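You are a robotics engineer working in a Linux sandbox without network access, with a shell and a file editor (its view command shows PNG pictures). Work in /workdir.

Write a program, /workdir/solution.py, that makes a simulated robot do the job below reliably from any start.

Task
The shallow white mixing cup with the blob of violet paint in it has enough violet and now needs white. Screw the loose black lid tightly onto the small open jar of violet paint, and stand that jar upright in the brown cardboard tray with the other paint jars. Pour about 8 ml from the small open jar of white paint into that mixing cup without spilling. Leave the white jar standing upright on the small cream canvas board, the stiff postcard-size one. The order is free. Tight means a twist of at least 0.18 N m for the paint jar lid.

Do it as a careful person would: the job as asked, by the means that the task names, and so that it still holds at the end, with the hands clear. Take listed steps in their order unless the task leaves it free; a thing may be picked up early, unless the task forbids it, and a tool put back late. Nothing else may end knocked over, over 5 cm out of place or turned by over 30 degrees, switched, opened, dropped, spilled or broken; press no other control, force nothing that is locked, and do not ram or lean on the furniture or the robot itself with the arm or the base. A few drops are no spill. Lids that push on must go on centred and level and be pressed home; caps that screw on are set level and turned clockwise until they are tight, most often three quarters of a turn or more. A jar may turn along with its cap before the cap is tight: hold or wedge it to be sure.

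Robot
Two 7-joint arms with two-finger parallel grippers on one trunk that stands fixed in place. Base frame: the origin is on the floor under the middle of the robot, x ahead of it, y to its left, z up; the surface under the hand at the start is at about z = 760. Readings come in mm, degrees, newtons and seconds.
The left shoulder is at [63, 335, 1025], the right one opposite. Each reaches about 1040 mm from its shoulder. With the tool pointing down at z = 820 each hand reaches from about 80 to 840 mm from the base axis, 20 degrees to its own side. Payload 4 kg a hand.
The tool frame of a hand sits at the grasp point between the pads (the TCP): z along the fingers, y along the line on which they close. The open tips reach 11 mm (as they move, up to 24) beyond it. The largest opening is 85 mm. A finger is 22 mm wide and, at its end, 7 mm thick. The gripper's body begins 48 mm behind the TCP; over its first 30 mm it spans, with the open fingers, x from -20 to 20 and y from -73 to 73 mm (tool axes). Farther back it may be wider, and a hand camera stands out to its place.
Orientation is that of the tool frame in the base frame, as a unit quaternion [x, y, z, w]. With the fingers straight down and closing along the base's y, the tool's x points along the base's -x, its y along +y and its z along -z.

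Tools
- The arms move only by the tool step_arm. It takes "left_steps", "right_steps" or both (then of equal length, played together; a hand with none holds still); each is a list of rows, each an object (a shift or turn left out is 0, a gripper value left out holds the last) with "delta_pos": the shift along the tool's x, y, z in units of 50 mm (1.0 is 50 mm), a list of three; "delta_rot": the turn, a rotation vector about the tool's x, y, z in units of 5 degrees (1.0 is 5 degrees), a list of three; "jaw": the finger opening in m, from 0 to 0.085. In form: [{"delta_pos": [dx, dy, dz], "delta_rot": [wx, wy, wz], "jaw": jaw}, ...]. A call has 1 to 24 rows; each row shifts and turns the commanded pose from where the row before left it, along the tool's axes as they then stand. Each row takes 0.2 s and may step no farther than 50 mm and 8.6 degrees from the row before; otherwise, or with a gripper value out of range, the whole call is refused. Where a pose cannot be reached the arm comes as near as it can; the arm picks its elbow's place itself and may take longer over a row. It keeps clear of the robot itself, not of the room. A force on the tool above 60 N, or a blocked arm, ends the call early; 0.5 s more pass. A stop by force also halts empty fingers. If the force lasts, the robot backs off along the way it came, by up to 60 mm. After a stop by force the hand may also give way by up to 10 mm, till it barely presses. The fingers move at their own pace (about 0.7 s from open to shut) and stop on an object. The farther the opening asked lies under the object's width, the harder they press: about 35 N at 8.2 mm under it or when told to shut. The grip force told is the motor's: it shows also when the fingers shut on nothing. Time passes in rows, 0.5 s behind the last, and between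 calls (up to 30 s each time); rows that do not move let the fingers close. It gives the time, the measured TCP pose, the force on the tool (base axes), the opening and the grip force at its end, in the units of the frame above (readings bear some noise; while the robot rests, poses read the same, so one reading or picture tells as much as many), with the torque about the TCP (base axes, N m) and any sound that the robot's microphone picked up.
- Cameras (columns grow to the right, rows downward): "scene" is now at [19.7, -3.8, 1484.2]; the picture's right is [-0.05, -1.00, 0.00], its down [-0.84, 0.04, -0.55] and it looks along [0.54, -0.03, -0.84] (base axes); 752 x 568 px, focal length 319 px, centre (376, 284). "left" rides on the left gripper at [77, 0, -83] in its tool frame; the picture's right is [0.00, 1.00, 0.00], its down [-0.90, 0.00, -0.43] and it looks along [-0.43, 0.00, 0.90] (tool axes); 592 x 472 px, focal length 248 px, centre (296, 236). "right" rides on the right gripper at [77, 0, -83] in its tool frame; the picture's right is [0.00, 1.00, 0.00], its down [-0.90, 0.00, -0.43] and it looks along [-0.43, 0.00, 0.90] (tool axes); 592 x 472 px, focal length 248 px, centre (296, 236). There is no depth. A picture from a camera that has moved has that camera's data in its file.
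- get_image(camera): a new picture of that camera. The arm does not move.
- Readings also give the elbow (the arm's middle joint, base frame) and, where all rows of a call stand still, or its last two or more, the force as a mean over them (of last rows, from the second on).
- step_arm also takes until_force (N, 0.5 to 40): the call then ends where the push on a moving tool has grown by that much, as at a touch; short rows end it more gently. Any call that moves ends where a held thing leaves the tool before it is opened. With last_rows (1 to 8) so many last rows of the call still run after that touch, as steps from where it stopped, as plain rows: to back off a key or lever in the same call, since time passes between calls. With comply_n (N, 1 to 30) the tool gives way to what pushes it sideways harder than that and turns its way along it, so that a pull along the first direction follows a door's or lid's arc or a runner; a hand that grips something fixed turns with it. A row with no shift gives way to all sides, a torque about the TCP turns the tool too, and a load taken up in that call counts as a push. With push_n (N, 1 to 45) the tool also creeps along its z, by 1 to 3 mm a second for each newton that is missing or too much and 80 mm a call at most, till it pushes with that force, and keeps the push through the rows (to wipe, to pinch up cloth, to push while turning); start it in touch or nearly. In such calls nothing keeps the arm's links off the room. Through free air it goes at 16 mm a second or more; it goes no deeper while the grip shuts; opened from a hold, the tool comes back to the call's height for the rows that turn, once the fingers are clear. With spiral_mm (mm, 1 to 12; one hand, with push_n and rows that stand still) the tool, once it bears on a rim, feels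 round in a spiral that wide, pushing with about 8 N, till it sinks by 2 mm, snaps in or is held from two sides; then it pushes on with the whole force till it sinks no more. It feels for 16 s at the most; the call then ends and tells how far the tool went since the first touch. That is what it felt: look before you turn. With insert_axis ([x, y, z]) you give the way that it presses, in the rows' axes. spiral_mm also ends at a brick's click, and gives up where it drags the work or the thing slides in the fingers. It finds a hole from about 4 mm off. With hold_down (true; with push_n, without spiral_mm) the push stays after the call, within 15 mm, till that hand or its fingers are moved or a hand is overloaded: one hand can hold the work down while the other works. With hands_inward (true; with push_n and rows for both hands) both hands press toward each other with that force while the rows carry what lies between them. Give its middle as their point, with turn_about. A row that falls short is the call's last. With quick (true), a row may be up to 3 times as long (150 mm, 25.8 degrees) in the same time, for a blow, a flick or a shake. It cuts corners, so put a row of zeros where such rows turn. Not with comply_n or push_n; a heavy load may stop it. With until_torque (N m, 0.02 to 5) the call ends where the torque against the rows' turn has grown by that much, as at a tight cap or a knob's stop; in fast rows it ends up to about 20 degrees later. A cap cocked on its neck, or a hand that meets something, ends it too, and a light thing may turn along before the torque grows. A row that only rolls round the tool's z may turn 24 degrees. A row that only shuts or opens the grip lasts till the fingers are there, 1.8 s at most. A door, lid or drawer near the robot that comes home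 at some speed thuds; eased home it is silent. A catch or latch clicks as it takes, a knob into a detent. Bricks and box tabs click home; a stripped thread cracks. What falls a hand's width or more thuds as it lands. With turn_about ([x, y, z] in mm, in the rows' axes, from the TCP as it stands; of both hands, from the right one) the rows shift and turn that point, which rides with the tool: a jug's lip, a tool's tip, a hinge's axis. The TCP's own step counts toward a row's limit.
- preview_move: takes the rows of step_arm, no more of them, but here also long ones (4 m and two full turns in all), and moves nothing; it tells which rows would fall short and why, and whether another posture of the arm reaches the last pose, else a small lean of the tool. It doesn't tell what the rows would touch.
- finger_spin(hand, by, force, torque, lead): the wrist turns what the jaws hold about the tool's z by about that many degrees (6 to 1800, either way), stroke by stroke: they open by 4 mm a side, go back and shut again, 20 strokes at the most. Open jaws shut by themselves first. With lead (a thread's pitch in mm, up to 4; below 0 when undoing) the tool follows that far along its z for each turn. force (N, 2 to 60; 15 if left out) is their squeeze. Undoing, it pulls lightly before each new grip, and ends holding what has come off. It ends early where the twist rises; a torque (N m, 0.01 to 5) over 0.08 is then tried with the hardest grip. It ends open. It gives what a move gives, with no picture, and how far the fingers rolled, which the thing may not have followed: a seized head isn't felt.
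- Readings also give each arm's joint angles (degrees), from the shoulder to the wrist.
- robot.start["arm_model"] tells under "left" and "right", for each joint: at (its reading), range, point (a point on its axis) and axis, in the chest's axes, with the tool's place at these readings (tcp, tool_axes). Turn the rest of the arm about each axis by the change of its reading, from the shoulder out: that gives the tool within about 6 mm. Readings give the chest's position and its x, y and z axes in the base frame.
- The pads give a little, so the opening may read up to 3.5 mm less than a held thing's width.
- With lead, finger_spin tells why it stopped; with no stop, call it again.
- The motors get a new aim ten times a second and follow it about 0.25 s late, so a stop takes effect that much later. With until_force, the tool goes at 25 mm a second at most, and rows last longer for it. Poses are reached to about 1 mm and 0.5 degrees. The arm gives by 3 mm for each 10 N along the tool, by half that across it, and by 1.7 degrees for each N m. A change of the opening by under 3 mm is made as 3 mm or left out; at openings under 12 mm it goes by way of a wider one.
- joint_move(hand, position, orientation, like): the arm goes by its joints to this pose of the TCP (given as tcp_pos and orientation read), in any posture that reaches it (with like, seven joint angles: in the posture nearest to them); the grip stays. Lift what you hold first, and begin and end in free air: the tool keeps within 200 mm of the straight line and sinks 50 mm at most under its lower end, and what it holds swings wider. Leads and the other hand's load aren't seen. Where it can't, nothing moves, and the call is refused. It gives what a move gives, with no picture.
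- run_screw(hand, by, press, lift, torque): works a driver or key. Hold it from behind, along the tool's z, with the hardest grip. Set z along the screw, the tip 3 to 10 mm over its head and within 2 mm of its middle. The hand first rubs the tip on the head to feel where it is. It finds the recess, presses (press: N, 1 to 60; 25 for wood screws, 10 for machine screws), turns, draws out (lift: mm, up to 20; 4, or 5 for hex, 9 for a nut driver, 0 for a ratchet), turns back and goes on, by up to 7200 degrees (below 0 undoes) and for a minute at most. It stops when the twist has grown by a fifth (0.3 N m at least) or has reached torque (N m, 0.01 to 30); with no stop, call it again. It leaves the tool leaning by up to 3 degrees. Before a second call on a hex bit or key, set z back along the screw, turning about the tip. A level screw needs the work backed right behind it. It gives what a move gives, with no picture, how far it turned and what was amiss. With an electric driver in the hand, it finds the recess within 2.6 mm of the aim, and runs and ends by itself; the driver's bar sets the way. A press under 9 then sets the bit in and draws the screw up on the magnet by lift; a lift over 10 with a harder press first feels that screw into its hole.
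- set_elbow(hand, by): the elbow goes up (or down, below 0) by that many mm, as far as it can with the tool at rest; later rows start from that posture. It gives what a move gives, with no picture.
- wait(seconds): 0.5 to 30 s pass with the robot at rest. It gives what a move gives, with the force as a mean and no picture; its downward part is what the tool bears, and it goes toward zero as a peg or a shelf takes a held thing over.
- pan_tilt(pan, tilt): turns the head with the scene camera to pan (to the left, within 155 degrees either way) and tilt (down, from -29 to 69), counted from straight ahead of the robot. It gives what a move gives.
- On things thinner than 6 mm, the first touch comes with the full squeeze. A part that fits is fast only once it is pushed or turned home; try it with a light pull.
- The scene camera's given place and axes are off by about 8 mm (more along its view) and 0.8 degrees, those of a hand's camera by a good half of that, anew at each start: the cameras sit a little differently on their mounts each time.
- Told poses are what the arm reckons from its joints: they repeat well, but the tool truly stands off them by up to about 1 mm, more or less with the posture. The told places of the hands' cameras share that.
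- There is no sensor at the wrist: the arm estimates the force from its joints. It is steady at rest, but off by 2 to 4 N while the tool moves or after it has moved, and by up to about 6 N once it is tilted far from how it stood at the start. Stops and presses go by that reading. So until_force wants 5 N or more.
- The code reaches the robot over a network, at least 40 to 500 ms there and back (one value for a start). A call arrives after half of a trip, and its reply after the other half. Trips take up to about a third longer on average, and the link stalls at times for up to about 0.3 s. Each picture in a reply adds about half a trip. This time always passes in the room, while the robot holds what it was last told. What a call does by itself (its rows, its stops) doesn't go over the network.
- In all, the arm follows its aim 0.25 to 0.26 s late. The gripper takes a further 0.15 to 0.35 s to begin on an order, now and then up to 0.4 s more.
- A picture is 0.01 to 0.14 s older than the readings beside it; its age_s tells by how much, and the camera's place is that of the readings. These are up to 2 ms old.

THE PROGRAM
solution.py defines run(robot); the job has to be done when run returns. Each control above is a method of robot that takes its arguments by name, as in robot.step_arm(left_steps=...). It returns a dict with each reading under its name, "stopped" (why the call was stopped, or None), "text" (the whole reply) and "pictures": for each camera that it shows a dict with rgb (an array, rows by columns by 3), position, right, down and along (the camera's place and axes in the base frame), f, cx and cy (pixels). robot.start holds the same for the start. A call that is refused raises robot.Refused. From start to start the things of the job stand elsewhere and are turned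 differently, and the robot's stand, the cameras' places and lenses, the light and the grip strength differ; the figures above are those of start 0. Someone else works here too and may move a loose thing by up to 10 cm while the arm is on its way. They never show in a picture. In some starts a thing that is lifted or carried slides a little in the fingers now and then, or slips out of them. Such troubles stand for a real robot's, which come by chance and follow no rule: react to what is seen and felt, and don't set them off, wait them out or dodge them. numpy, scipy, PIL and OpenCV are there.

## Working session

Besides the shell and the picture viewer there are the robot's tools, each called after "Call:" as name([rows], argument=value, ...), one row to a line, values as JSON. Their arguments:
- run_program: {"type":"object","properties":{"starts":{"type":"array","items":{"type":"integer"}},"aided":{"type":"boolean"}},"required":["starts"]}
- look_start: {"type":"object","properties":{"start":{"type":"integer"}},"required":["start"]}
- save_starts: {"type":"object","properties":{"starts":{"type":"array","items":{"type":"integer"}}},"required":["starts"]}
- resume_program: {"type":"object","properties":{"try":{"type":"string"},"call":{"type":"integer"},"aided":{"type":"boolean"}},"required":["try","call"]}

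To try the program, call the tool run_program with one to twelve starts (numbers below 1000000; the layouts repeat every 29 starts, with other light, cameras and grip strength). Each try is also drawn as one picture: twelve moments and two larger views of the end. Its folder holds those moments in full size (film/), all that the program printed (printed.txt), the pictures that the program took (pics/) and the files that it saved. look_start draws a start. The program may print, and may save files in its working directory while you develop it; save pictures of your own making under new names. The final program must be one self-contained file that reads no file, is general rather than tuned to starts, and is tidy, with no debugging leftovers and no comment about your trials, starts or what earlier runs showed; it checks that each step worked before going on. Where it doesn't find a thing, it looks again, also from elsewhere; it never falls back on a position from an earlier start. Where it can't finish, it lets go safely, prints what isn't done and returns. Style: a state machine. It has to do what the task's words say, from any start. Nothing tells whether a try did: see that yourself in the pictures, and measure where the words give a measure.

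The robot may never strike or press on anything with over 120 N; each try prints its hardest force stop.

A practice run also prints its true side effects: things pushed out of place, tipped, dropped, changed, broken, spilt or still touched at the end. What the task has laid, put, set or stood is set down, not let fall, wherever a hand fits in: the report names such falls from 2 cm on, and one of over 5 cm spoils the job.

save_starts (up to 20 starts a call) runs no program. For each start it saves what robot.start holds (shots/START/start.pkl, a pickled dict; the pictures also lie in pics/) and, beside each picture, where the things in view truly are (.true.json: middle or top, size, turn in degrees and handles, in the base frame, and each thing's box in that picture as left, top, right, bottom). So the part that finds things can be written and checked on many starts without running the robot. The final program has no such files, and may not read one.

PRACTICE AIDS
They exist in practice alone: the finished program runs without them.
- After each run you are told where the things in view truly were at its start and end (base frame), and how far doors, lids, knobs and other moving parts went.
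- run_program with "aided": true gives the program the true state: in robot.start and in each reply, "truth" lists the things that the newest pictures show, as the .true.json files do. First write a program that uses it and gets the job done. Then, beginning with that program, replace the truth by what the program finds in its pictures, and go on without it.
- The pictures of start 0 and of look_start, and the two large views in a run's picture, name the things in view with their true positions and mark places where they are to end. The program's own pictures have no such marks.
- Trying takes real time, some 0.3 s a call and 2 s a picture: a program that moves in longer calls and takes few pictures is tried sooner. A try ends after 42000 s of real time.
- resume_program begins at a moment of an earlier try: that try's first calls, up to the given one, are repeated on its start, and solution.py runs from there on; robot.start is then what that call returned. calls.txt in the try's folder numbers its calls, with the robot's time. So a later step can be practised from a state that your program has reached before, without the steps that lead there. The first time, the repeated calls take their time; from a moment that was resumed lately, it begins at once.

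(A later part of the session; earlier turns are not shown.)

```bash
cd /workdir; cat src/c_arm.py src/d_plan.py src/e_body.py
```

```text
# ---------------------------------------------------------------------------- kinematics

class Arm:
    """One arm's kinematics, for whole arrays of postures (joint angles in radians)."""

    def __init__(self, start, hand):
        model = start["arm_model"][hand]
        origin, chest = np.array(start["chest position"]), np.array(start["chest axes"])
        self.zero = np.radians(model["at"])
        self.low, self.high = np.radians(model["range"]).T
        self.points = origin + np.array(model["point"]) @ chest
        axes = np.array(model["axis"]) @ chest
        self.axes = axes / length(axes)[:, None]
        self.tcp = origin + np.array(model["tcp"]) @ chest
        self.tool = Rotation.from_matrix((np.array(model["tool_axes"]) @ chest).T).as_matrix()

    def forward(self, posture):
        """The tool's pose, and a point and the axis of each joint."""
        turn = np.broadcast_to(np.eye(3), posture.shape[:-1] + (3, 3))
        shift = np.zeros(posture.shape[:-1] + (3,))
        points, axes = [], []
        for k, (point, axis) in enumerate(zip(self.points, self.axes)):
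            points.append(turn @ point + shift)
            axes.append(turn @ axis)
            angle = (posture[..., k] - self.zero[k])[..., None, None]
            cross = np.cross(np.eye(3), axis)
            turn = turn @ (np.eye(3) + np.sin(angle) * cross + (1 - np.cos(angle)) * cross @ cross)
            shift = points[-1] - turn @ point
        return (turn @ self.tcp + shift, turn @ self.tool), np.stack(points, -2), np.stack(axes, -2)

    def toward(self, posture, pose, free=1.0):
        """One least-motion step toward a pose, as the robot's rows take it."""
        (place, tool), points, axes = self.forward(posture)
        twist = np.cross(tool, pose[1], axis=-2).sum(-1) / 2
        miss = np.concatenate([(pose[0] - place) / 1000, twist], -1)
        rates = np.concatenate([np.cross(axes, (place[:, None] - points) / 1000), axes], -1)
        rates = rates * np.reshape(free, (-1, 1))
        square = np.swapaxes(rates, 1, 2) @ rates + 2e-5 * np.eye(6)
        step = (rates @ np.linalg.solve(square, miss[..., None]))[..., 0]
        return posture + step / np.maximum(abs(step).max(1, keepdims=True) / 0.6, 1)

    def miss(self, posture, pose):
        """How far the tool is from a pose, with a turn counted at a lever of 150 mm."""
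        place, tool = self.forward(posture)[0]
        return length(place - pose[0]) + 150 * length(tool - pose[1]).max(-1)

    def postures(self, pose):
        """Postures with the elbow up that reach each of these poses, and their pose's index."""
        swivels = np.radians([-75, -50, -25, 0, 25, 50, 75])
        index = np.repeat(np.arange(len(pose[0])), len(swivels))
        posture = np.tile(np.radians([0, 35, 0, 90, 0, 50, 0]), (len(index), 1))
        posture[:, 2] = np.tile(swivels, len(pose[0]))
        wrist = pose[0] - WRIST * pose[1][..., 2] - self.points[0]
        posture[:, 0] = -np.radians(azimuth_of(wrist))[index] - 0.7 * posture[:, 2]
        for flipped in (False, True):
            if flipped:
                twin = posture * (1, 1, 1, 1, 1, -1, 1) + (0, 0, 0, 0, np.pi, 0, np.pi)
                posture, index = np.vstack([posture, twin]), np.tile(index, 2)
            aim = pose[0][index], pose[1][index]
            for _ in range(6 if flipped else 26):
                posture = self.toward(posture, aim, free=(1, 1, 0, 1, 1, 1, 1))
        posture = (posture + np.pi) % (2 * np.pi) - np.pi
        good = (self.miss(posture, aim) < 2) & (self.slack(posture) > 5) & (posture[:, 1] > -0.5)
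        return posture[good], index[good]

    def slack(self, posture):
        """Degrees left to the nearest joint limit."""
        return np.degrees(np.minimum(posture - self.low, self.high - posture).min(-1))

    def balls(self, posture):
        """Centres of balls of radius LIMB along the arm, from above the elbow to the gripper."""
        (place, tool), points, _ = self.forward(posture)
        shoulder, elbow, wrist = points[..., 1, :], points[..., 3, :], points[..., 5, :]
        return np.stack([0.3 * shoulder + 0.7 * elbow]
                        + [elbow + share * (wrist - elbow) for share in (0, 0.33, 0.67, 1)]
                        + [place - back * tool[..., 2] for back in (230, 160)], -2)


# ------------------------------------------------------------------------------ planning

CELL = 5.0
CELLS = grid((-100.0, -750.0), (1150.0, 750.0), CELL)
AZIMUTHS = np.arange(-180.0, 180.0, 10.0)
CARRY_HEIGHTS = np.array([15.0, 35.0, 55.0, 75.0, 105.0, 145.0])
TRAVEL_HEIGHT = 190.0
CLUTTER_LEVELS = np.array([14.0, 24.0, 36.0, 50.0, 70.0, 95.0, 125.0])

# The lean it is taken with, the thing's foot in the tool frame, the opening on the way to it.
Grip = namedtuple("Grip", "lean foot opening")
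BARE = Grip(0.0, np.zeros(3), 85.0)
# Ways to work at one place (an array [way, step] of stances), and what speaks against each.
Stop = namedtuple("Stop", "ways costs")
Plan = namedtuple("Plan", "cost grip posture ways heights")


def make_grip(lean, height, depth, opening):
    """A grip whose axis meets the thing's axis at that height, so far beyond the TCP."""
    return Grip(lean, np.array([0, 0, depth]) - height * UP @ tool_axes(0.0, lean), opening)


def tipped(grip, before, after):
    """The grip on a thing tipped forward by a right angle; its middle is so high before, after."""
    middle = grip.foot + before * UP @ tool_axes(0.0, grip.lean)
    return Grip(grip.lean - 90, middle - after * UP @ tool_axes(0.0, grip.lean - 90), grip.opening)


def stances(xy, height, azimuth, lean):
    x, y = np.moveaxis(np.asarray(xy, float)[..., :2], -1, 0)
    return np.stack(np.broadcast_arrays(x, y, height, azimuth, lean), -1)


def raised(stance, by):
    return stance + np.multiply.outer(by, (0, 0, 1, 0, 0))


def pose_of(stance, grip):
    axes = tool_axes(stance[..., 3], stance[..., 4])
    return stance[..., :3] + TABLE * UP - axes @ grip.foot, axes


def stance_of(pose, grip):
    place, axes = pose
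    azimuth = azimuth_of(axes[:, 1]) + 90
    lean = np.degrees(np.arctan2(axes[:, 2] @ heading(azimuth), -axes[2, 2]))
    return np.r_[place + axes @ grip.foot - TABLE * UP, azimuth, lean]


def hovering(stance, grip):
    """The stance above and behind this one from which the arm may travel freely."""
    rise = np.maximum(TABLE + TRAVEL_HEIGHT - pose_of(stance, grip)[0][..., 2], 0)
    above = raised(stance, rise)
    back = 0.4 * rise * np.sin(np.radians(stance[..., 4]))
    above[..., :3] -= back[..., None] * heading(stance[..., 3])
    return above


def around(spots, height, leans, costs=0.0):
    """A stop at any of these spots, from any side, with one lean or several in turn."""
    ways = stances(np.reshape(spots, (-1, 1, 1, 2)), height, AZIMUTHS[:, None], np.ravel(leans))
    costs = np.broadcast_to(np.reshape(costs, (-1, 1)), ways.shape[:2])
    return Stop(ways.reshape(-1, *ways.shape[2:]), costs.ravel())


def low_over(spots, grip):
    """A stop as low as may be over one spot, or over a spot for each azimuth."""
    ways = stances(spots, CARRY_HEIGHTS[:4, None], AZIMUTHS, grip.lean).reshape(-1, 1, 5)
    return Stop(ways, ways[:, 0, 2] / 60)


def lookout(target, grip):
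    """A stop from which the hand's camera sees the target beyond the fingers."""
    return low_over(target[:2] - 140 * heading(AZIMUTHS)[:, :2], grip)


def hand_balls(opening):
    """Balls (x, y, z, radius) in the tool frame that fill the hand and the wrist."""
    tip, half = tip_depth(opening), opening / 2
    side = np.array([(6, half + 4, tip - 6, 6), (-6, half + 4, tip - 6, 6),
                     (4, half + 6, tip - 20, 8), (-4, half + 6, tip - 20, 8),
                     (0, half + 10, tip - 38, 13),
                     (0, half + 18, tip - 56, 18), (0, 50, -68, 22), (-34, 18, -92, 20)])
    middle = [(0, 0, -66, 22), (0, 0, -112, 48), (77, 0, -88, 26)]
    middle += [(0, 0, -back, LIMB - 4) for back in (160, 210, 260, WRIST)]
    return np.vstack([side, side * (1, -1, 1, 1), middle])


def load_balls(kind, grip):
    """The same for a thing in the hand."""
    up = UP @ tool_axes(0.0, grip.lean)
    radius, top = ROUND[kind][:, 0].max(), ROUND[kind][-1, 1]
    rim = heading(np.arange(0.0, 360.0, 60.0)) @ tool_axes(0.0, grip.lean) * (radius - 6)
    balls = np.c_[grip.foot + rim + 5 * up, np.full(len(rim), 6.0)]
    return np.vstack([balls, np.r_[grip.foot + max(top - 14, 5) * up, min(radius, top / 2)]])


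def penalty(margin, enough):
    """Nothing for enough margin, ever more for less, and infinite for next to none."""
    share = np.clip(margin / enough, 0.01, 1)
    return np.where(share > 0.1, 1 / share - 1, np.inf)


def cell_of(xy):
    """Index into arrays like CELLS of the cells that these points lie in."""
    index = np.rint((xy[..., :2] - CELLS[0, 0]) / CELL).astype(int)
    return tuple(np.moveaxis(np.clip(index, 0, np.array(CELLS.shape[:2]) - 1), -1, 0))


def edge_height(views, region, plain):
    """The first level at which a broad thing's edge no longer hides the plain table behind it."""
    edge = CELLS[region & ~ndimage.binary_erosion(region)]
    for height in CLUTTER_LEVELS:
        bare = []
        for view in views:
            foot = view.behind(edge, height)
            telling = plain[cell_of(foot)] & (view.share("seen", foot) > 0.99)
            bare += list(view.share("bare", foot)[telling & (view.grain(foot) < 3.2)])
        if len(bare) > 10 and np.mean(bare) > 0.6:
            break
    return height


def clutter_heights(views, known):
    """Heights of the things that play no part in the job, and where there is paper.

    A thing may stand wherever no view shows bare table. That tells little of how high a
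    broad thing is, so sheets and shallow tubs are judged by their edges.
    """
    def shown(colour, height=0.0):
        return np.max([view.share(colour, CELLS, height) for view in views], 0) > 0.6

    bare = shown("bare")
    top = np.zeros(bare.shape, np.uint8)
    outline_cells = np.argwhere(opened(bare, 5))[:, ::-1].astype(np.int32)
    if len(outline_cells):
        cv2.fillConvexPoly(top, cv2.convexHull(outline_cells), 1)
    covered = ~grown(top == 0, 7) & ~bare
    pale = covered & grown(shown("pale"), 11)
    broad = opened(pale, 95 / CELL)
    broad = grown(broad, 60 / CELL) & pale
    for kind, place in known.items():
        covered &= beyond_edge(kind, place, CELLS) > 10
    solid = ndimage.binary_opening(covered, np.ones((2, 2)))
    heights = np.zeros(bare.shape)
    for height in CLUTTER_LEVELS:
        heights[solid] = height
        solid &= ~shown("bare", height)
    regions, count = ndimage.label(broad & covered)
    for region in regions == np.arange(1, count + 1)[:, None, None]:
        height = edge_height(views, region, ~grown(~bare, 3))
        heights[region] = np.minimum(heights[region], height + 8 if height > 14 else 0)
    return heights, broad & (heights == 0)


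class Room:
    """Distances to everything that stands on or about the table."""

    def __init__(self, heights):
        x, y = np.moveaxis(CELLS, -1, 0)
        heights = np.where((x > 660) & (abs(y) > 360) | (x > 1080), 450.0, heights)
        heights[np.hypot(x, y) < 50] = 800.0
        heights[np.hypot(x - 60, abs(y) - 330) < 55] = 320.0
        levels = np.arange(81, dtype=np.float32)[:, None, None] ** 2 / 8
        self.field = np.full((len(levels),) + heights.shape, np.inf, np.float32)
        for height in np.unique(heights[heights > 0]):
            aside = CELL * cv2.distanceTransform((heights < height).astype(np.uint8), cv2.DIST_L2, 5)
            above = np.maximum(levels - np.float32(height), 0)
            np.minimum(self.field, np.maximum(aside - 2, 0) ** 2 + above ** 2, out=self.field)
        self.field = np.sqrt(self.field)

    def distance(self, points):
        level = np.sqrt(8 * np.maximum(points[..., 2:] - TABLE, 0))
        index = np.concatenate([level, (points[..., :2] - CELLS[0, 0]) / CELL], -1)
        index = np.clip(np.rint(index).astype(int), 0, np.array(self.field.shape) - 1)
        return self.field[index[..., 0], index[..., 1], index[..., 2]]

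    def clearance(self, pose, balls):
        centres = pose[0][..., None, :] + balls[:, :3] @ np.swapaxes(pose[1], -1, -2)
        return (self.distance(centres) - balls[:, 3]).min(-1)


class Planner:
    """Chooses, for one arm, from which side to work at each stop and in which posture."""

    def __init__(self, arm, posture, room, other_arm):
        self.arm, self.posture, self.room, self.other_arm = arm, posture, room, other_arm

    def arm_margins(self, postures):
        """Slack of the joints, and room around the limbs."""
        balls = self.arm.balls(postures)
        to_room = np.minimum(self.room.distance(balls), balls[..., 2] - TABLE)[:, :4].min(1)
        to_other = length(balls[:, :, None] - self.other_arm).min((1, 2)) - LIMB
        return np.stack([self.arm.slack(postures), np.minimum(to_room, to_other) - LIMB], 1)

    def follow(self, postures, path, grip):
        """Where these postures end after their paths [path, step], and the cost of that."""
        margins, swing = self.arm_margins(postures), 0.0
        for first, last in zip(np.moveaxis(path, 1, 0), np.moveaxis(path, 1, 0)[1:]):
            steps = int(np.ceil(abs((last - first) / (45, 45, 45, 12, 12)).max()))
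            for step in range(1, steps + 1):
                pose = pose_of(first + (last - first) * step / steps, grip)
                before, postures = postures, self.arm.toward(self.arm.toward(postures, pose), pose)
                swing = swing + (abs(postures - before).max(1)) ** 2
                margins = np.minimum(margins, self.arm_margins(postures))
                margins[self.arm.miss(postures, pose) > 10] = 0
        return postures, penalty(margins - (4, 0), (22, 70)).sum(1) + 0.3 * swing

    def entry_cost(self, postures):
        """Cost of going to these postures by the joints."""
        margin = np.inf
        for share in np.linspace(0.15, 1, 8):
            between = self.posture + share * (postures - self.posture)
            hand = self.room.clearance(self.arm.forward(between)[0], hand_balls(85.0))
            margin = np.minimum(margin, np.minimum(hand, self.arm_margins(between)[:, 1]))
        return np.minimum(penalty(margin, 50), 8) + 0.1 * abs(postures - self.posture).sum(1)

    def crossing(self, start, end, grip, balls):
        """The best height to carry at between these stances, and its cost."""
        line = start[:, None] + (end - start)[:, None] * np.linspace(0, 1, 24)[:, None]
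        heights = np.maximum(CARRY_HEIGHTS[:, None], np.maximum(start[:, 2], end[:, 2]))
        line[..., 2] = 0
        place, axes = pose_of(line, grip)
        room = [self.room.clearance((place + h[:, None, None] * UP, axes), balls) for h in heights]
        costs = penalty(np.min(room, 2), 18) + heights / 80
        return np.take_along_axis(heights, costs.argmin(0)[None], 0)[0], costs.min(0)

    def plan(self, stops, grip, load=None, start=None):
        """The cheapest way through the stops, or None.

        From a start stance the hand goes on as it stands; else it comes in by its joints.
        """
        balls = hand_balls(grip.opening)
        if load:
            balls = np.vstack([balls, load_balls(load, grip)])
        postures, ends, costs = self.posture[None], start, np.zeros(1)
        entries, trails = [None], [[]]
        for stop in stops:
            pose = pose_of(stop.ways, grip)
            own = stop.costs + penalty(self.room.clearance(pose, balls).min(1), 18)
            reach = length(pose[0] - WRIST * pose[1][..., 2] - self.arm.points[1])
            own = own + penalty(np.minimum(reach - 255, 742 - reach).min(1), 40)
            order = np.argsort(own, kind="stable")[:np.isfinite(own).sum()]
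            usable = order[np.unique(stop.ways[order, 0, 3], return_index=True)[1]]
            if not len(usable):
                return None
            ways, own = stop.ways[usable], own[usable]
            if ends is None:
                above = hovering(ways[:, 0], grip)
                postures, way = self.arm.postures(pose_of(above, grip))
                entries, trails = list(postures), [[]] * len(way)
                parent, heights = np.arange(len(way)), above[way, 2]
                costs, path = self.entry_cost(postures), np.hstack([above[way, None], ways[way]])
            else:
                parent, way = np.indices((len(costs), len(ways))).reshape(2, -1)
                first, work = np.reshape(ends, (-1, 5))[parent], ways[way]
                work[..., 3] += 360 * np.round((first[:, 3] - work[:, 0, 3]) / 360)[:, None]
                heights, crossing = self.crossing(first, work[:, 0], grip, balls)
                turn = abs(work[:, 0, 3] - first[:, 3])
                costs = costs[parent] + crossing + np.where(turn < 160, turn / 200, np.inf)
                corners = [first, raised(first, heights - first[:, 2]),
                           raised(work[:, 0], heights - work[:, 0, 2])]
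                path = np.hstack([np.stack(corners, 1), work])
            if not len(way):
                return None
            postures, strain = self.follow(postures[parent], path, grip)
            costs = costs + own[way] + strain
            best = [k for k in np.argsort(costs)[:40] if np.isfinite(costs[k])]
            if not best:
                return None
            entries = [entries[parent[k]] for k in best]
            trails = [trails[parent[k]] + [(ways[way[k]], heights[k])] for k in best]
            postures, ends, costs = postures[best], path[best, -1], costs[best]
        return Plan(costs[0], grip, entries[0], *zip(*trails[0]))


# ----------------------------------------------------------------------------- the robot

def gripper_blocks(opening):
    """Corner points, in the tool frame, of blocks that cover the gripper."""
    def block(x, y, z):
        return np.array(np.meshgrid(x, y, z)).reshape(3, -1).T

    tip, half = tip_depth(opening), opening / 2
    side = [block((-12.5, 12.5), (half - 1, half + 14), (tip + 1, tip - 40)),
            np.vstack([block((-20, 20), (half, half + 33), (tip - 38, tip - 50)),
                       block((-20, 20), (8, 70), (-56,))])]
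    return side + [b * (1, -1, 1) for b in side] + [block((-20, 14), (-40, 40), (-47, -60))]


class Body:
    """The robot's controls in terms of stances, and what each hand holds."""

    def __init__(self, robot):
        self.robot = robot
        self.state = robot.start
        self.arms = {hand: Arm(robot.start, hand) for hand in HANDS}
        self.grip = dict.fromkeys(HANDS, BARE)
        self.holds = dict.fromkeys(HANDS)
        self.told_mount = {}
        for hand in HANDS:
            place, axes = self.pose(hand)
            camera = told_camera(robot.start["pictures"][hand])
            self.told_mount[hand] = (camera[0] - place) @ axes, axes.T @ camera[1]
        self.mount = dict(self.told_mount)

    def call(self, control, **arguments):
        try:
            reply = getattr(self.robot, control)(**arguments)
        except self.robot.Refused as refusal:
            raise Setback(f"{control} was refused: {refusal}") from refusal
        if "left_tcp_pos" in reply:
            self.state = reply
        return reply

    def reading(self, hand, name):
        return np.array(self.state[f"{hand}_{name}"], float)

    def pose(self, hand):
        axes = Rotation.from_quat(self.reading(hand, "orientation")).as_matrix()
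        return self.reading(hand, "tcp_pos"), axes

    def posture(self, hand):
        return np.radians(self.reading(hand, "joint angles"))

    def stance(self, hand):
        return stance_of(self.pose(hand), self.grip[hand])

    def width(self, hand):
        return float(self.reading(hand, "gripper_width"))

    def play(self, hand, rows, **options):
        """Run rows; True if the stop that the options ask for ended them."""
        for first in range(0, len(rows), 24):
            stopped = self.call("step_arm", **{f"{hand}_steps": rows[first:first + 24]},
                                **options)["stopped"]
            if self.holds[hand] and self.width(hand) < 21:
                kind, self.holds[hand] = self.holds[hand], None
                raise Setback(f"the {NAMES[kind]} slipped out of the {hand} hand")
            if stopped and not options:
                raise Setback(f"the {hand} hand was stopped: {stopped}")
            if stopped:
                return True
        return False

    def rows(self, hand, path, pace, turn):
        """Rows that take the grip's foot along straight lines through these stances."""
        grip, (place, axes) = self.grip[hand], self.pose(hand)
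        rows = []
        for stance in np.reshape(path, (-1, 5)):
            end_place, end_axes = pose_of(stance, grip)
            foot, first_axes = place + axes @ grip.foot, axes
            shift, spin = end_place + end_axes @ grip.foot - foot, turn_between(axes, end_axes)
            count = int(max(length(shift) / pace, np.degrees(length(spin)) / turn)) + 1
            for step in range(1, count + 1):
                next_axes = turned(spin * step / count) @ first_axes
                next_place = foot + shift * step / count - next_axes @ grip.foot
                rows.append({"delta_pos": ((next_place - place) @ axes / 50).tolist(),
                             "delta_rot": (np.degrees(spin / count) @ axes / 5).tolist()})
                place, axes = next_place, next_axes
        return rows

    def move(self, hand, path, pace=36.0, turn=7.0, **options):
        """Go through the stances; True if a touch that the options ask for ended it."""
        if self.play(hand, self.rows(hand, path, pace, turn), **options):
            return True
        if length(self.stance(hand)[:3] - np.reshape(path, (-1, 5))[-1, :3]) > 14:
            raise Setback(f"the {hand} hand fell short of its aim")
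        return False

    def touch(self, hand, stance, pace):
        """Go down toward a stance; True if the hand or its load met something on the way."""
        stopped = self.play(hand, self.rows(hand, stance, pace, 5.0), until_force=7.0)
        return stopped or self.stance(hand)[2] > stance[2] + 3.5

    def settle(self, hand, stance, within=0.6):
        """Go to a stance, and correct what is left once the arm is at rest."""
        self.play(hand, self.rows(hand, stance, 20.0, 5.0) + [{}])
        for _ in range(3):
            if length(self.stance(hand)[:3] - stance[:3]) < within:
                break
            self.play(hand, self.rows(hand, stance, 20.0, 5.0) + [{}])

    def set_opening(self, hand, opening):
        self.play(hand, [{"jaw": min(opening, BARE.opening) / 1000}, {}])

    def let_go(self, hand, opening):
        self.holds[hand] = None
        self.set_opening(hand, opening)

    def withdraw(self, hand):
        """Rise clear of what stands between the fingers, and on to the height for travel."""
        stance, grip = self.stance(hand), self.grip[hand]
        if self.pose(hand)[0][2] < TABLE + TRAVEL_HEIGHT - 20:
            clear = raised(stance, np.clip(TABLE + 90 - self.pose(hand)[0][2], 0, 45))
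            self.play(hand, self.rows(hand, clear, 15.0, 5.0))
            self.play(hand, self.rows(hand, hovering(clear, grip), 36.0, 7.0))

    def enter(self, hand, plan):
        """Go by the joints to where the plan begins."""
        self.grip[hand] = plan.grip
        place, axes = pose_of(hovering(plan.ways[0][0], plan.grip), plan.grip)
        reply = self.call("joint_move", hand=hand, position=place.tolist(),
                          orientation=Rotation.from_matrix(axes).as_quat().tolist(),
                          like=np.degrees(plan.posture).tolist())
        if reply["stopped"]:
            raise Setback(f"the {hand} arm was stopped: {reply['stopped']}")

    def photograph(self, hand):
        """A picture from a hand's camera, the tool's pose at that time, and what hides things."""
        picture = self.call("get_image", camera=hand)["pictures"][hand]
        camera, mount = told_camera(picture), self.told_mount[hand]
        axes = camera[1] @ mount[1].T
        pose = camera[0] - axes @ mount[0], axes
        hidden = [pose[0] + block @ axes.T for block in gripper_blocks(self.width(hand))]
        if self.holds[hand]:
            grip, corners = self.grip[hand], ROUND[self.holds[hand]]
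            rim = heading(np.arange(0.0, 360.0, 30.0)) * (corners[:, 0].max() + 3)
            solid = np.vstack([rim, rim + (corners[-1, 1] + 2) * UP]) @ tool_axes(0.0, grip.lean)
            hidden.append(pose[0] + (grip.foot + solid) @ axes.T)
        place, axes = self.pose(OTHER[hand])
        blocks = gripper_blocks(self.width(OTHER[hand]))
        blocks.append(np.array(np.meshgrid((-45, 45), (-65, 65), (-56, -350))).reshape(3, -1).T)
        return picture, pose, hidden + [place + block @ axes.T for block in blocks]

    def view(self, hand, photo=None):
        picture, (place, axes), hidden = photo or self.photograph(hand)
        mount = self.mount[hand]
        return View(picture, (place + axes @ mount[0], axes @ mount[1]), hidden)

    def view_of_load(self, hand):
        """A view with nothing masked out, and the tool's pose in it."""
        picture, pose, _ = self.photograph(hand)
        return self.view(hand, (picture, pose, [])), pose

    def check_grip(self, hand):
        """Make sure that a jar in the hand still sits as it was taken."""
        kind, grip = self.holds[hand], self.grip[hand]
        if kind in ("lid", "upturned"):
            return
        view, pose = self.view_of_load(hand)
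        by_neck = self.width(hand) < 27
        if by_neck or has_slid(view, kind, pose, grip):
            sunk = np.clip(self.stance(hand)[2], 0, 30.0 if by_neck else 12.0)
            self.grip[hand] = grip._replace(foot=grip.foot - sunk * UP @ tool_axes(0.0, grip.lean))
            raise Setback(f"the {NAMES[kind]} has slid in the {hand} hand")
```

```bash
cd /workdir; sed -n 1,330p src/f_job.py
```

```text
# ------------------------------------------------------------------------------- the job

HOLD_GRIP = make_grip(66.0, 14.8, 17.5, 50.0)
SHIFT_GRIPS = [make_grip(45.0, 19.0, 13.5, 50.0), make_grip(60.0, 18.0, 13.5, 50.0)]
LID_GRIP = make_grip(0.0, 0.0, tip_depth(29.0) + 2.5, 45.0)
LID_SIDE_GRIP = make_grip(55.0, 15.8, 14.4, 45.0)
LID_EDGE_GRIP = make_grip(55.0, 14.5, 19.3, 38.0)
STOW_GRIPS = [make_grip(45.0, 26.0, 15.0, 44.0), make_grip(52.0, 30.0, 15.0, 44.0),
              make_grip(58.0, 39.0, 16.5, 44.0)]
POUR_GRIPS = [make_grip(62.0, 18.0, 13.5, 50.0), make_grip(52.0, 18.0, 13.5, 50.0)]
FLOORS = {"tray": 2.0, "board": 4.0}

SURVEY = np.array([(377, 200, 287, 180, 0), (540, 230, 270, 90, 0), (730, 150, 250, 0, 22)], float)
SURVEY_SHIFTS = np.array([(0, 0, 0, 0, 0), (40, -40, -30, -20, 0), (-20, 70, 20, 15, 0)], float)
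SPOTS = grid((340, -200), (640, 260), 20.0).reshape(-1, 2)  # where a thing may be set aside
PARKING = np.array([380.0, 500.0])
MIRROR = {"left": np.ones(5), "right": np.array([1, -1, 1, -1, 1.0])}

CAPPING_REACH = 675.0  # how far from its shoulder the left hand works fingers-down
OVER_MOUTH = 96.0  # height of the lid from which the jar's mouth shows beside it
STROKE = 56.0  # the turn of one stroke on the lid; more would meet the hand that holds the jar
STROKE_TIPS = 35.0  # height of the fingertips in these strokes
STOP_TORQUE = 0.42  # N m; well over what is asked, since the reading is noisy
FIRM_TWIST = 0.24  # N m; what counts as tight where the fingers slip before that stop
LEAST_TURN = 180.0  # a lid that sticks sooner sits cocked

WANTED_ML = 8.0
LIP = (12.0, 38.0)  # ahead of the jar's foot, and above it
VIEW_TILT = 60.0  # nothing runs out yet, and the camera sees the cup's whole floor
# Dips of a jar with the usual fill: the ml poured in all after each, its tilt, and its seconds.
DIPS = np.array([(3.35, 78, 2), (5.35, 86, 2), (6.9, 94, 2), (8.2, 102, 2), (8.7, 110, 2),
                 (9.3, 112, 8)])
CRISP_ML = 4.5  # a larger pool has a film round it, and may measure more than it is

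MOST_SETBACKS = 7  # for each of the two jars


def pouring(cup, azimuth, tilt, grip):
    """Stances that keep the tilted jar's lip over the middle of the cup."""
    sin, cos = np.sin(np.radians(tilt)), np.cos(np.radians(tilt))
    forward = 5.0 - LIP[0] * cos - LIP[1] * sin
    height = 48.0 + LIP[0] * sin - cos * np.where(cos < 0, LIP[1], 5.0)
    spot = cup + heading(azimuth)[..., :2] * forward[..., None]
    return stances(spot, height, azimuth, grip.lean - tilt)


class Job:
    """The state machine: each state is a method that gives the next state."""

    def __init__(self, robot):
        self.body = Body(robot)
        self.known = {}
        self.clutter = np.zeros(CELLS.shape[:2])
        self.paper = np.zeros(CELLS.shape[:2], bool)
        self.tray_jars = np.zeros((0, 2))
        self.other_jars = np.inf
        self.done = set()
        self.part = "violet"
        self.setbacks = Counter()
        self.surveys = 0
        self.hand = None
        self.holder_azimuth = 0.0
        self.lid_turn = 0.0
        self.must_shift = False
        self.dipped = 0.0
        self.surplus = 0.0

    def run(self):
        state = self.survey
        while state:
            try:
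                state = state()
            except (Setback, ValueError) as setback:
                print(f"Setback: {setback}.")
                self.setbacks[self.part] += 1
                left = 3 * MOST_SETBACKS - sum(self.setbacks.values())
                state = self.recover if left > 0 else self.finish if left == 0 else None
        self.report()

    def report(self):
        steps = {"tight": "screwing the lid tight", "stowed": "standing the violet jar in the tray",
                 "poured": "pouring the white paint", "placed": "standing the white jar on the board"}
        missing = [text for step, text in steps.items() if step not in self.done]
        print("Not done: " + ", ".join(missing) + "." if missing else "The job is done.")

    # What the program knows of the table.

    def heights(self, without=()):
        heights = self.clutter.copy()

        def stamp(region, height):
            heights[region] = np.maximum(heights[region], height)

        for kind, place in self.known.items():
            if kind in without:
                continue
            beyond = beyond_edge(kind, place, CELLS)
            if kind == "tray":
                stamp(abs(beyond + 2) < 4, BOXES[kind][2])
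                for lid in place[:2] + self.tray_jars @ box_axes(place):
                    stamp(length(CELLS - lid) < 15, 42.0)
            else:
                stamp(beyond < 1, BOXES[kind][2] if kind in BOXES else ROUND[kind][-1, 1])
        return heights

    def planner(self, hand, without=()):
        body, other = self.body, OTHER[hand]
        heights = self.heights(without)
        place, axes = body.pose(other)
        if body.holds[other]:
            for ball in hand_balls(body.width(other)):
                centre = place + axes @ ball[:3]
                under = length(CELLS - centre[:2]) < ball[3]
                heights[under] = np.maximum(heights[under], 20 * np.ceil((centre[2] + ball[3] - TABLE) / 20))
        limbs = np.vstack([body.arms[other].balls(body.posture(other)), place - 50 * axes[:, 2]])
        return Planner(body.arms[hand], body.posture(hand), Room(heights), limbs)

    def choose(self, hands, kind, grips, stops_for):
        """The best hand and plan to take a thing up and go on through the stops for its grip."""
        options = []
        for hand in hands:
            planner = self.planner(hand, without=[kind, "board"])
            for grip in grips:
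                stops = [around(self.known[kind], 0.0, grip.lean)] + stops_for(grip)
                plan = planner.plan(stops, grip, kind)
                options += [(hand, plan)] if plan else []
                if plan and plan.cost < 3:
                    break
        if not options:
            raise Setback(f"there is no clear way to handle the {NAMES[kind]}")
        return min(options, key=lambda option: option[1].cost)

    def onward(self, hand, stops):
        """The best plan for a hand to go on with what it holds."""
        body, kind = self.body, self.body.holds[hand]
        planner = self.planner(hand, without=[kind, "board"])
        plan = planner.plan(stops, body.grip[hand], kind, body.stance(hand))
        if not plan:
            raise Setback(f"there is no clear way on with the {NAMES[kind]}")
        return plan

    def sight(self, view, target=None):
        """Look for a thing once more; True if it, or another thing in view, has been moved."""
        moved = False
        for kind, before in self.known.items():
            footprint = CELLS[beyond_edge(kind, before, CELLS) < -7]
            gone = view.share("bare", footprint).mean() > (0.06 if kind in BOXES else 0.4)
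            if kind in self.body.holds.values() or not (gone or kind == target):
                continue
            place = find([view], kind, self.known, before, 135.0)
            if place is None:
                raise Setback(f"the {NAMES[kind]} is not where it was")
            place[2:] -= 180 * np.round((place[2:] - before[2:]) / 180)
            far = length(place[:2] - before[:2]) + 1.5 * length(place[2:] - before[2:]) > 12
            if far or kind in ROUND:
                self.known[kind] = place
            moved |= far
        return moved

    def spot_costs(self, kind, near):
        """What speaks against setting a thing aside on each of the spots."""
        room = Room(self.heights(without=[kind])).distance(at_height(SPOTS, 0))
        on_paper = grown(self.paper, 9)[cell_of(SPOTS)]
        return penalty(room - 16, 45) + length(SPOTS - near[:2]) / 200 + on_paper

    # Moves that several states share.

    def go_near(self, hand, stance, leeway):
        """Take the empty hand to a stance, give or take that azimuth; False if it can't go."""
        turns = np.arange(-leeway, leeway + 1, 15.0)
        ways = stance + np.outer(turns, (0, 0, 0, 1, 0))
        plan = self.planner(hand).plan([Stop(ways[:, None], abs(turns) / leeway)], BARE)
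        if plan:
            self.body.enter(hand, plan)
        return bool(plan)

    def park(self, hand):
        """Take a hand out of the other one's way."""
        body, spot = self.body, PARKING * MIRROR[hand][:2]
        body.withdraw(hand)
        if length(body.pose(hand)[0][:2] - spot) > 20:
            self.go_near(hand, stances(spot, 270.0, body.stance(hand)[3], 0.0), 180.0)

    def take(self, hand, kind, plan):
        """Grip a thing as planned; False if it has been moved and needs a new plan."""
        body, aim = self.body, plan.ways[0][0].copy()
        over = ROUND[kind][-1, 1] + 8
        body.enter(hand, plan)
        body.set_opening(hand, plan.grip.opening)
        for _ in range(2):
            if self.sight(body.view(hand), kind):
                body.withdraw(hand)
                return False
            aim[:2] = self.known[kind]
            body.settle(hand, raised(aim, over), 1.0)
        if body.touch(hand, aim, 5.0) and body.stance(hand)[2] > 3.5:
            raise Setback(f"the fingers met something beside the {NAMES[kind]}")
        body.settle(hand, aim)
        self.close_on(hand, kind)
        return True

    def close_on(self, hand, kind):
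        self.body.set_opening(hand, 0.0)
        if not 27 < self.body.width(hand) < 34:
            raise Setback(f"the fingers did not get hold of the {NAMES[kind]}")
        self.body.holds[hand] = kind

    def carry(self, hand, stance, height):
        """Take what the hand holds up to that height, and across to above the stance."""
        body, here = self.body, self.body.stance(hand)
        if height > here[2] + 2:
            body.move(hand, raised(here, height - here[2]), pace=12.0)
            body.check_grip(hand)
        body.move(hand, raised(stance, height - stance[2]), pace=24.0, turn=6.0)
        body.check_grip(hand)

    def lower(self, hand, stance, leeway=25.0):
        """Lower what the hand holds until it stands, up to the leeway sooner if it has slid."""
        body, kind = self.body, self.body.holds[hand]
        body.settle(hand, raised(stance, body.stance(hand)[2] - stance[2]), 1.5)
        high = body.stance(hand)[2] > stance[2] + 18
        touched = (high and body.touch(hand, raised(stance, 12), 4.0)
                   or body.touch(hand, raised(stance, -12), 1.5))
        if not touched or body.stance(hand)[2] > stance[2] + leeway:
            self.clutter[length(CELLS - stance[:2]) < 15] = CLUTTER_LEVELS[2]
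            raise Setback(f"the {NAMES[kind]} did not come to stand where it should")

    def put(self, hand, stance, leeway=25.0):
        """Set down what the hand holds, and leave it."""
        body = self.body
        self.lower(hand, stance, leeway)
        self.known[body.holds[hand]] = body.stance(hand)[:2]
        body.let_go(hand, body.grip[hand].opening)
        body.withdraw(hand)

    def deliver(self, hand, target, stop_for):
        """Carry what the hand holds over a target, following that if it is moved; the way on."""
        grip = self.body.grip[hand]
        for _ in range(4):
            plan = self.onward(hand, [lookout(self.known[target], grip), stop_for(grip)])
            planned_for = self.known[target]
            self.carry(hand, plan.ways[0][0], plan.heights[0])
            if self.sight(self.body.view(hand), target):
                continue
            way = plan.ways[1] + np.r_[self.known[target][:2] - planned_for[:2], 0, 0, 0]
            self.carry(hand, way[0], plan.heights[1])
            if not self.sight(self.body.view(hand)):
                return way
        raise Setback(f"the {NAMES[target]} does not stay in its place")

    # States: looking, deciding, and starting afresh.

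    def survey(self):
        """Photograph the table with each hand in turn, from other places each time."""
        body, views = self.body, []
        for hand in HANDS:
            body.withdraw(hand)
            body.set_opening(hand, BARE.opening)
        for hand in HANDS:
            self.park(OTHER[hand])
            poses = (SURVEY + SURVEY_SHIFTS[self.surveys % len(SURVEY_SHIFTS)]) * MIRROR[hand]
            photos = [body.photograph(hand) for pose in poses if self.go_near(hand, pose, 15.0)]
            if not self.surveys:
                pictures = [body.robot.start["pictures"][hand]] + [photo[0] for photo in photos]
                body.mount[hand] = calibrate_mount(pictures, body.told_mount[hand])
            views += [body.view(hand, photo) for photo in photos]
        self.surveys += 1
        if not views:
            raise Setback("the arms cannot look over the table")
        self.take_stock(views)
        return self.decide

    def take_stock(self, views):
        """Find the things of the job, and see whether a jar already stands where it is to end."""
        known, before = {}, self.known
        for kind in ("tray", "cup", "board", "violet", "white", "capped", "lid", "upturned"):
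            uncapped = "tight" not in self.done and "capped" not in known
            wanted = {"violet": uncapped, "lid": uncapped,
                      "upturned": uncapped and "lid" not in known,
                      "capped": "violet" not in known and "stowed" not in self.done}
            place = find(views, kind, known) if wanted.get(kind, True) else None
            if place is not None:
                known[kind] = place
        self.known = known
        self.clutter, self.paper = clutter_heights(views, known)
        if "tray" in known:
            self.tray_jars = jars_in_tray(views, known["tray"])
            one_more = "capped" not in known and len(self.tray_jars) > self.other_jars
            if "tight" not in self.done:
                self.other_jars = len(self.tray_jars)
            elif one_more or "capped" in before and self.in_tray(self.tray_jars, before["capped"]):
                self.done.add("stowed")
        if "dipped" in self.done and self.on_board():
            self.done.add("placed")

    def in_tray(self, jars, spot):
        """Whether one of these jars in the tray stands on that spot of the table."""
        tray = self.known["tray"]
        return np.any(length(tray[:2] + jars @ box_axes(tray) - spot) < 12)

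    def on_board(self):
        return ({"white", "board"} <= set(self.known)
                and beyond_edge("board", self.known["board"], self.known["white"]) < -22)

    def decide(self):
        """Go on with the first part of the job that is not done and not given up."""
        if "stowed" not in self.done and self.setbacks["violet"] < MOST_SETBACKS:
            self.part = "violet"
            if "tight" in self.done:
                state, needs = self.take_capped, ["capped", "tray"]
            elif "capped" in self.known:
                state, needs = self.hold_jar, ["tray"]
            elif "upturned" in self.known:
                state, needs = self.turn_lid_over, []
            else:
                state, needs = self.bring_lid_near, ["violet", "lid", "tray"]
        elif "placed" not in self.done and self.setbacks["white"] < MOST_SETBACKS:
            self.part = "white"
            state, needs = self.take_white, ["white", "board"]
            needs += [] if "dipped" in self.done else ["cup"]
        else:
            return self.finish
        for kind in needs:
                raise Setback(f"the {NAMES[kind]} is not to be seen")
        return state

    def set_aside(self, hand):
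        """Set down what the hand holds: right below if there is room, else on a free spot."""
        body, kind, grip = self.body, self.body.holds[hand], self.body.grip[hand]
```

```bash
cd /workdir; sed -n 330,650p src/f_job.py
```

```text
        body, kind, grip = self.body, self.body.holds[hand], self.body.grip[hand]
        here = body.stance(hand)
        level = stances(here, here[2], here[3], grip.lean)
        if abs(here[4] - grip.lean) > 5:
            body.move(hand, level, turn=6.0)
        below = raised(level, -here[2])
        planner = self.planner(hand, without=[kind])
        if not planner.plan([Stop(below[None, None], np.zeros(1))], grip, kind, level):
            plan = self.onward(hand, [around(SPOTS, 0.0, grip.lean, self.spot_costs(kind, here))])
            below = plan.ways[0][0]
            body.move(hand, [raised(s, plan.heights[0] - s[2]) for s in (level, below)], 20.0, 6.0)
        self.put(hand, below, 22.0)

    def recover(self):
        """Put down what is held, clear the hands, and look again."""
        body = self.body
        for hand in HANDS:
            if body.holds[hand] and body.stance(hand)[2] > 2.5:
                self.set_aside(hand)
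            body.let_go(hand, max(body.width(hand), 44.0))
            body.withdraw(hand)
        return self.survey

    def finish(self):
        """Leave the hands clear; what one still holds is lowered until it meets something."""
        body = self.body
        for hand in HANDS:
            if body.holds[hand]:
                here = body.stance(hand)
                body.touch(hand, stances(here, -12.0, here[3], body.grip[hand].lean), 2.0)
                body.let_go(hand, body.grip[hand].opening)
            body.withdraw(hand)

    # States: the lid and the violet jar.

    def move_lid(self, kind, leans):
        """Take the lid from the side to where the left hand reaches well; the hand and stance."""
        from_left = length(SPOTS - self.body.arms["left"].points[1, :2])
        costs = self.spot_costs(kind, self.known[kind]) + penalty(CAPPING_REACH - 30 - from_left, 40)
        if "violet" in self.known:
            costs = costs + penalty(length(SPOTS - self.known["violet"]), 160)
        for hand in HANDS:
            self.park(hand)
        while True:
            hand, plan = self.choose(HANDS, kind, [LID_SIDE_GRIP],
                                     lambda _: [around(SPOTS, 0.0, leans, costs)])
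            if self.take(hand, kind, plan):
                self.carry(hand, plan.ways[1][0], plan.heights[1])
                return hand, plan.ways[1][0]

    def bring_lid_near(self):
        """Move the lid if the left hand cannot take it from above where it lies."""
        self.park("right")
        plan = self.planner("left", ["lid"]).plan([around(self.known["lid"], 0.0, 0.0)], LID_GRIP)
        if not plan or plan.cost > 5:
            self.put(*self.move_lid("lid", [LID_SIDE_GRIP.lean]))
        return self.hold_jar

    def turn_lid_over(self):
        """Tip the upturned lid onto its edge, take it anew, and tip it onto its open side."""
        body, lean, (radius, thick) = self.body, LID_SIDE_GRIP.lean, LID.max(0)
        hand, stance = self.move_lid("upturned", [lean, lean - 90])
        tipped_stance = stance - (0, 0, 0, 0, 90)
        body.move(hand, raised(stance, 20))
        body.grip[hand] = tipped(LID_SIDE_GRIP, thick / 2, radius)
        body.move(hand, raised(tipped_stance, 15))
        self.lower(hand, tipped_stance - (0, 0, 0, 0, 4))
        stance[:2] = body.stance(hand)[:2]
        body.let_go(hand, LID_EDGE_GRIP.opening)
        body.move(hand, raised(tipped_stance, 12), pace=6.0)
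        body.grip[hand] = LID_EDGE_GRIP
        body.move(hand, raised(stance, 12))
        body.settle(hand, stance)
        self.close_on(hand, "lid")
        body.move(hand, raised(stance, 15), pace=8.0)
        body.grip[hand] = tipped(LID_EDGE_GRIP, radius, thick / 2)
        body.move(hand, raised(tipped_stance, 20))
        del self.known["upturned"]
        self.put(hand, tipped_stance)
        self.sight(body.view(hand), "lid")
        return self.decide

    def hold_costs(self, spots, room):
        """What speaks against holding the jar at each of these spots while it is capped."""
        pose = pose_of(stances(spots[:, None], 0.0, AZIMUTHS[17:31], HOLD_GRIP.lean), HOLD_GRIP)
        shoulders = {hand: self.body.arms[hand].points[1] for hand in HANDS}
        reach = length(pose[0] - WRIST * pose[1][..., 2] - shoulders["right"])
        costs = (penalty(room.clearance(pose, hand_balls(HOLD_GRIP.opening)), 18)
                 + penalty(np.minimum(reach - 290, 720 - reach), 40)).min(1)
        return np.where(length(spots - shoulders["left"][:2]) < CAPPING_REACH, costs, np.inf)

    def hold_jar(self):
        kind = "capped" if "capped" in self.known else "violet"
        self.park("left")
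        planner = self.planner("right", without=[kind])
        stop = around(self.known[kind], 0.0, HOLD_GRIP.lean)
        sideways = np.where(abs(AZIMUTHS - 55) < 75, 0.0, np.inf)
        plan = planner.plan([stop._replace(costs=sideways)], HOLD_GRIP)
        if self.must_shift or not plan or self.hold_costs(self.known[kind][None], planner.room)[0] > 1:
            return self.shift_jar
        if not self.take("right", kind, plan):
            return self.hold_jar
        self.holder_azimuth = plan.ways[0][0, 3]
        return self.take_lid if kind == "violet" else self.reach_for_lid

    def shift_jar(self):
        """Stand the jar where both hands have room to work on it."""
        kind = "capped" if "capped" in self.known else "violet"
        from_left = length(SPOTS - self.body.arms["left"].points[1, :2])
        costs = (self.spot_costs(kind, self.known[kind])
                 + self.hold_costs(SPOTS, Room(self.heights(without=[kind])))
                 + penalty(CAPPING_REACH - from_left, 30) + penalty(length(SPOTS - self.known[kind]), 40))
        _, plan = self.choose(["right"], kind, SHIFT_GRIPS,
                              lambda grip: [around(SPOTS, 0.0, grip.lean, costs)])
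        if self.take("right", kind, plan):
            self.carry("right", plan.ways[1][0], plan.heights[1])
            self.put("right", plan.ways[1][0])
            self.must_shift = False
        return self.hold_jar

    def stroke_stop(self, height):
        azimuths = self.holder_azimuth + np.array([0.5, -0.5]) * STROKE
        return Stop(stances(self.body.stance("right"), height, azimuths, 0.0)[None], np.zeros(1))

    def take_lid(self):
        """Take the lid from above, and bring it low over the table to the jar."""
        body, jar = self.body, self.known["violet"]
        beside = jar + 70 * heading(azimuth_of(self.known["lid"] - jar))[:2]
        self.must_shift = True
        _, plan = self.choose(["left"], "lid", [LID_GRIP],
                              lambda grip: [low_over(beside, grip), self.stroke_stop(OVER_MOUTH)])
        self.must_shift = False
        if not self.take("left", "lid", plan):
            return self.take_lid
        body.grip["left"] = LID_GRIP._replace(foot=LID_GRIP.foot + body.stance("left")[2] * UP)
        for way, height in zip(plan.ways[1:], plan.heights[1:]):
            self.carry("left", way[0], height)
        return self.seat_lid

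    def seat_lid(self):
        """Line the lid up with the jar's mouth by eye, and feel it home over the neck."""
        body, rim = self.body, JAR[-1, 1]
        for _ in range(6):
            above = self.stroke_stop(OVER_MOUTH).ways[0, 0]
            body.settle("left", above)
            (view, (place, axes)), grip = body.view_of_load("left"), body.grip["left"]
            foot = place + axes @ grip.foot
            foot[:2] = lid_in_hand(view, foot, axes)
            body.grip["left"] = grip._replace(foot=(foot - place) @ axes)
            aim = stances(mouth_of_jar(view, above[:2]), rim + 2.5, above[3], 0.0)
            body.settle("left", aim, 0.5)
            body.play("left", [{}, {}], push_n=8.0, spiral_mm=4.0)
            here = body.stance("left")
            if here[2] < rim - 3 and length(here[:2] - aim[:2]) < 5:
                self.lid_turn = 0.0
                return self.screw_lid
            body.move("left", raised(here, 10), pace=5.0)
        raise Setback("the lid does not go over the jar's neck")

    def reach_for_lid(self):
        """Bring the left hand to a lid that is on the jar but not known to be tight."""
        body = self.body
        plan = self.planner("left").plan([self.stroke_stop(OVER_MOUTH)], LID_GRIP)
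        if not plan:
            self.must_shift = True
            raise Setback("the left hand cannot get at the lid")
        body.enter("left", plan)
        body.set_opening("left", LID_GRIP.opening)
        aim = self.stroke_stop(STROKE_TIPS - 4).ways[0, 0]
        body.settle("left", raised(aim, 20))
        if body.touch("left", aim, 3.0):
            raise Setback("the fingers met something beside the lid")
        body.set_opening("left", 0.0)
        return self.screw_lid

    def twist(self):
        """The torque about the vertical between the two hands."""
        left, right = (self.body.reading(hand, "ft_torque")[2] for hand in HANDS)
        return (left - right) / 2

    def stroke(self, centre, turn, **options):
        """Turn the lid clockwise by so much and let it go; True if that met a firm twist."""
        body = self.body
        if body.width("left") > 34:
            start = stances(centre, STROKE_TIPS, self.holder_azimuth + turn / 2, 0.0)
            body.settle("left", start, 1.2)
            body.set_opening("left", 0.0)
        if not 27 < body.width("left") < 32:
            raise Setback("the fingers have lost the lid")
        start = body.stance("left")
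        rows = body.rows("left", start - (0, 0, 0, turn, 0), 20.0, 4.1)
        stopped = body.play("left", rows, **options)
        self.lid_turn += (start[3] - body.stance("left")[3] + 180) % 360 - 180
        body.call("wait", seconds=0.5)
        loaded, gripped = self.twist(), body.width("left") > 27
        body.set_opening("left", 38.0)
        return gripped and (stopped or loaded - self.twist() > FIRM_TWIST)

    def screw_lid(self):
        """Turn the lid stroke by stroke until three strokes running end against a firm twist."""
        body, grip, centre = self.body, self.body.grip["left"], self.body.stance("left")
        body.holds["left"] = None
        self.known.pop("lid", None)
        body.grip["left"] = grip._replace(foot=np.r_[grip.foot[:2], tip_depth(29.0)])
        firm = [self.stroke(centre, STROKE, until_torque=STOP_TORQUE, push_n=5.0)]
        while sum(firm[-3:]) < 3:
            if len(firm) == 20:
                raise Setback("the lid does not get tight")
            firm.append(self.stroke(centre, STROKE, until_torque=STOP_TORQUE))
        if self.lid_turn < LEAST_TURN:
            while self.lid_turn > -STROKE / 2:
                self.stroke(centre, -STROKE)
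            raise Setback("the lid sat cocked and has been turned back")
        self.done.add("tight")
        self.known.pop("violet", None)
        self.known["capped"] = body.stance("right")[:2]
        body.withdraw("left")
        body.let_go("right", HOLD_GRIP.opening)
        body.withdraw("right")
        return self.decide

    def tray_stop(self, grip):
        tray = self.known["tray"]
        spots = grid(tray[:2] - 110, tray[:2] + 110, 5.0).reshape(-1, 2)
        spots = spots[beyond_edge("tray", tray, spots) < -18]
        room = Room(self.heights(without=["capped"])).distance(at_height(spots, 5))
        return around(spots, FLOORS["tray"], grip.lean, penalty(room - 15.5, 25))

    def take_capped(self):
        for hand in HANDS:
            self.park(hand)
        self.hand, plan = self.choose(HANDS, "capped", STOW_GRIPS, lambda grip: [
            lookout(self.known["tray"], grip), self.tray_stop(grip)])
        return self.stow_capped if self.take(self.hand, "capped", plan) else self.take_capped

    def stow_capped(self):
        self.put(self.hand, self.deliver(self.hand, "tray", self.tray_stop)[0], 12.0)
        jars = jars_in_tray([self.body.view(self.hand)], self.known["tray"])
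        if not self.in_tray(jars, self.known["capped"]):
            raise Setback("the violet jar is not seen standing in the tray")
        tray, spot = self.known["tray"], self.known.pop("capped")
        self.tray_jars = np.vstack([self.tray_jars, (spot - tray[:2]) @ box_axes(tray).T])
        self.done.add("stowed")
        return self.decide

    # States: the white jar.

    def cup_stop(self, grip):
        tilts = np.array([0.0, 0.0, 30.0, 60.0, 90.0, 112.0, 90.0, 60.0, 30.0, 0.0])
        ways = pouring(self.known["cup"], AZIMUTHS[:, None], tilts, grip)
        ways[:, 0, :3] += 12 * UP - 65 * heading(AZIMUTHS)
        return Stop(ways, np.zeros(len(ways)))

    def board_stop(self, grip):
        return around(self.known["board"][:2], FLOORS["board"], grip.lean)

    def take_white(self):
        for hand in HANDS:
            self.park(hand)

        def stops(grip):
            to_board = [lookout(self.known["board"], grip), self.board_stop(grip)]
            if "dipped" in self.done:
                return to_board
            return [lookout(self.known["cup"], grip), self.cup_stop(grip)] + to_board

        self.hand, plan = self.choose(HANDS, "white", POUR_GRIPS, stops)
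        if not self.take(self.hand, "white", plan):
            return self.take_white
        return self.place_white if "dipped" in self.done else self.pour

    def pour(self):
        """Dip the jar ever deeper; the pool tells how much more or less than usual runs out."""
        body, hand = self.body, self.hand
        way = self.deliver(hand, "cup", self.cup_stop)

        def tilted(*tilts):
            return pouring(self.known["cup"], way[0, 3], np.array(tilts, float), body.grip[hand])

        body.move(hand, tilted(0, 20, 40, VIEW_TILT), 15.0, 6.0)
        view = body.view(hand)
        for usual in DIPS[:, 0]:
            usual = min(usual, WANTED_ML - self.surplus)
            if usual < self.dipped + 0.25:
                continue
            if self.sight(view):
                raise Setback("something has been moved during the pour")
            tilt, seconds = (np.interp(usual, DIPS[:, 0], column) for column in DIPS.T[1:])
            body.play(hand, body.rows(hand, tilted(tilt), 15.0, 5.0) + [{}] * int(5 * seconds))
            self.dipped = usual
            body.move(hand, tilted(VIEW_TILT), 15.0, 5.0)
            body.call("wait", seconds=1.0)
            view = body.view(hand)
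            seen = pool_volume(view, self.known["cup"])
            if seen < max(CRISP_ML, usual + self.surplus - 1.5):
                self.surplus = seen - usual
        self.done.add("dipped")
        if abs(self.dipped + self.surplus - WANTED_ML) < 1:
            self.done.add("poured")
        body.move(hand, np.vstack([tilted(40, 20, 0), way[0]]), 15.0, 6.0)
        return self.place_white

    def place_white(self):
        self.put(self.hand, self.deliver(self.hand, "board", self.board_stop)[0])
        self.sight(self.body.view(self.hand), "white")
        if not self.on_board():
            raise Setback("the white jar is not seen standing on the board")
        self.done.add("placed")
        return self.decide


def run(robot):
    Job(robot).run()
```

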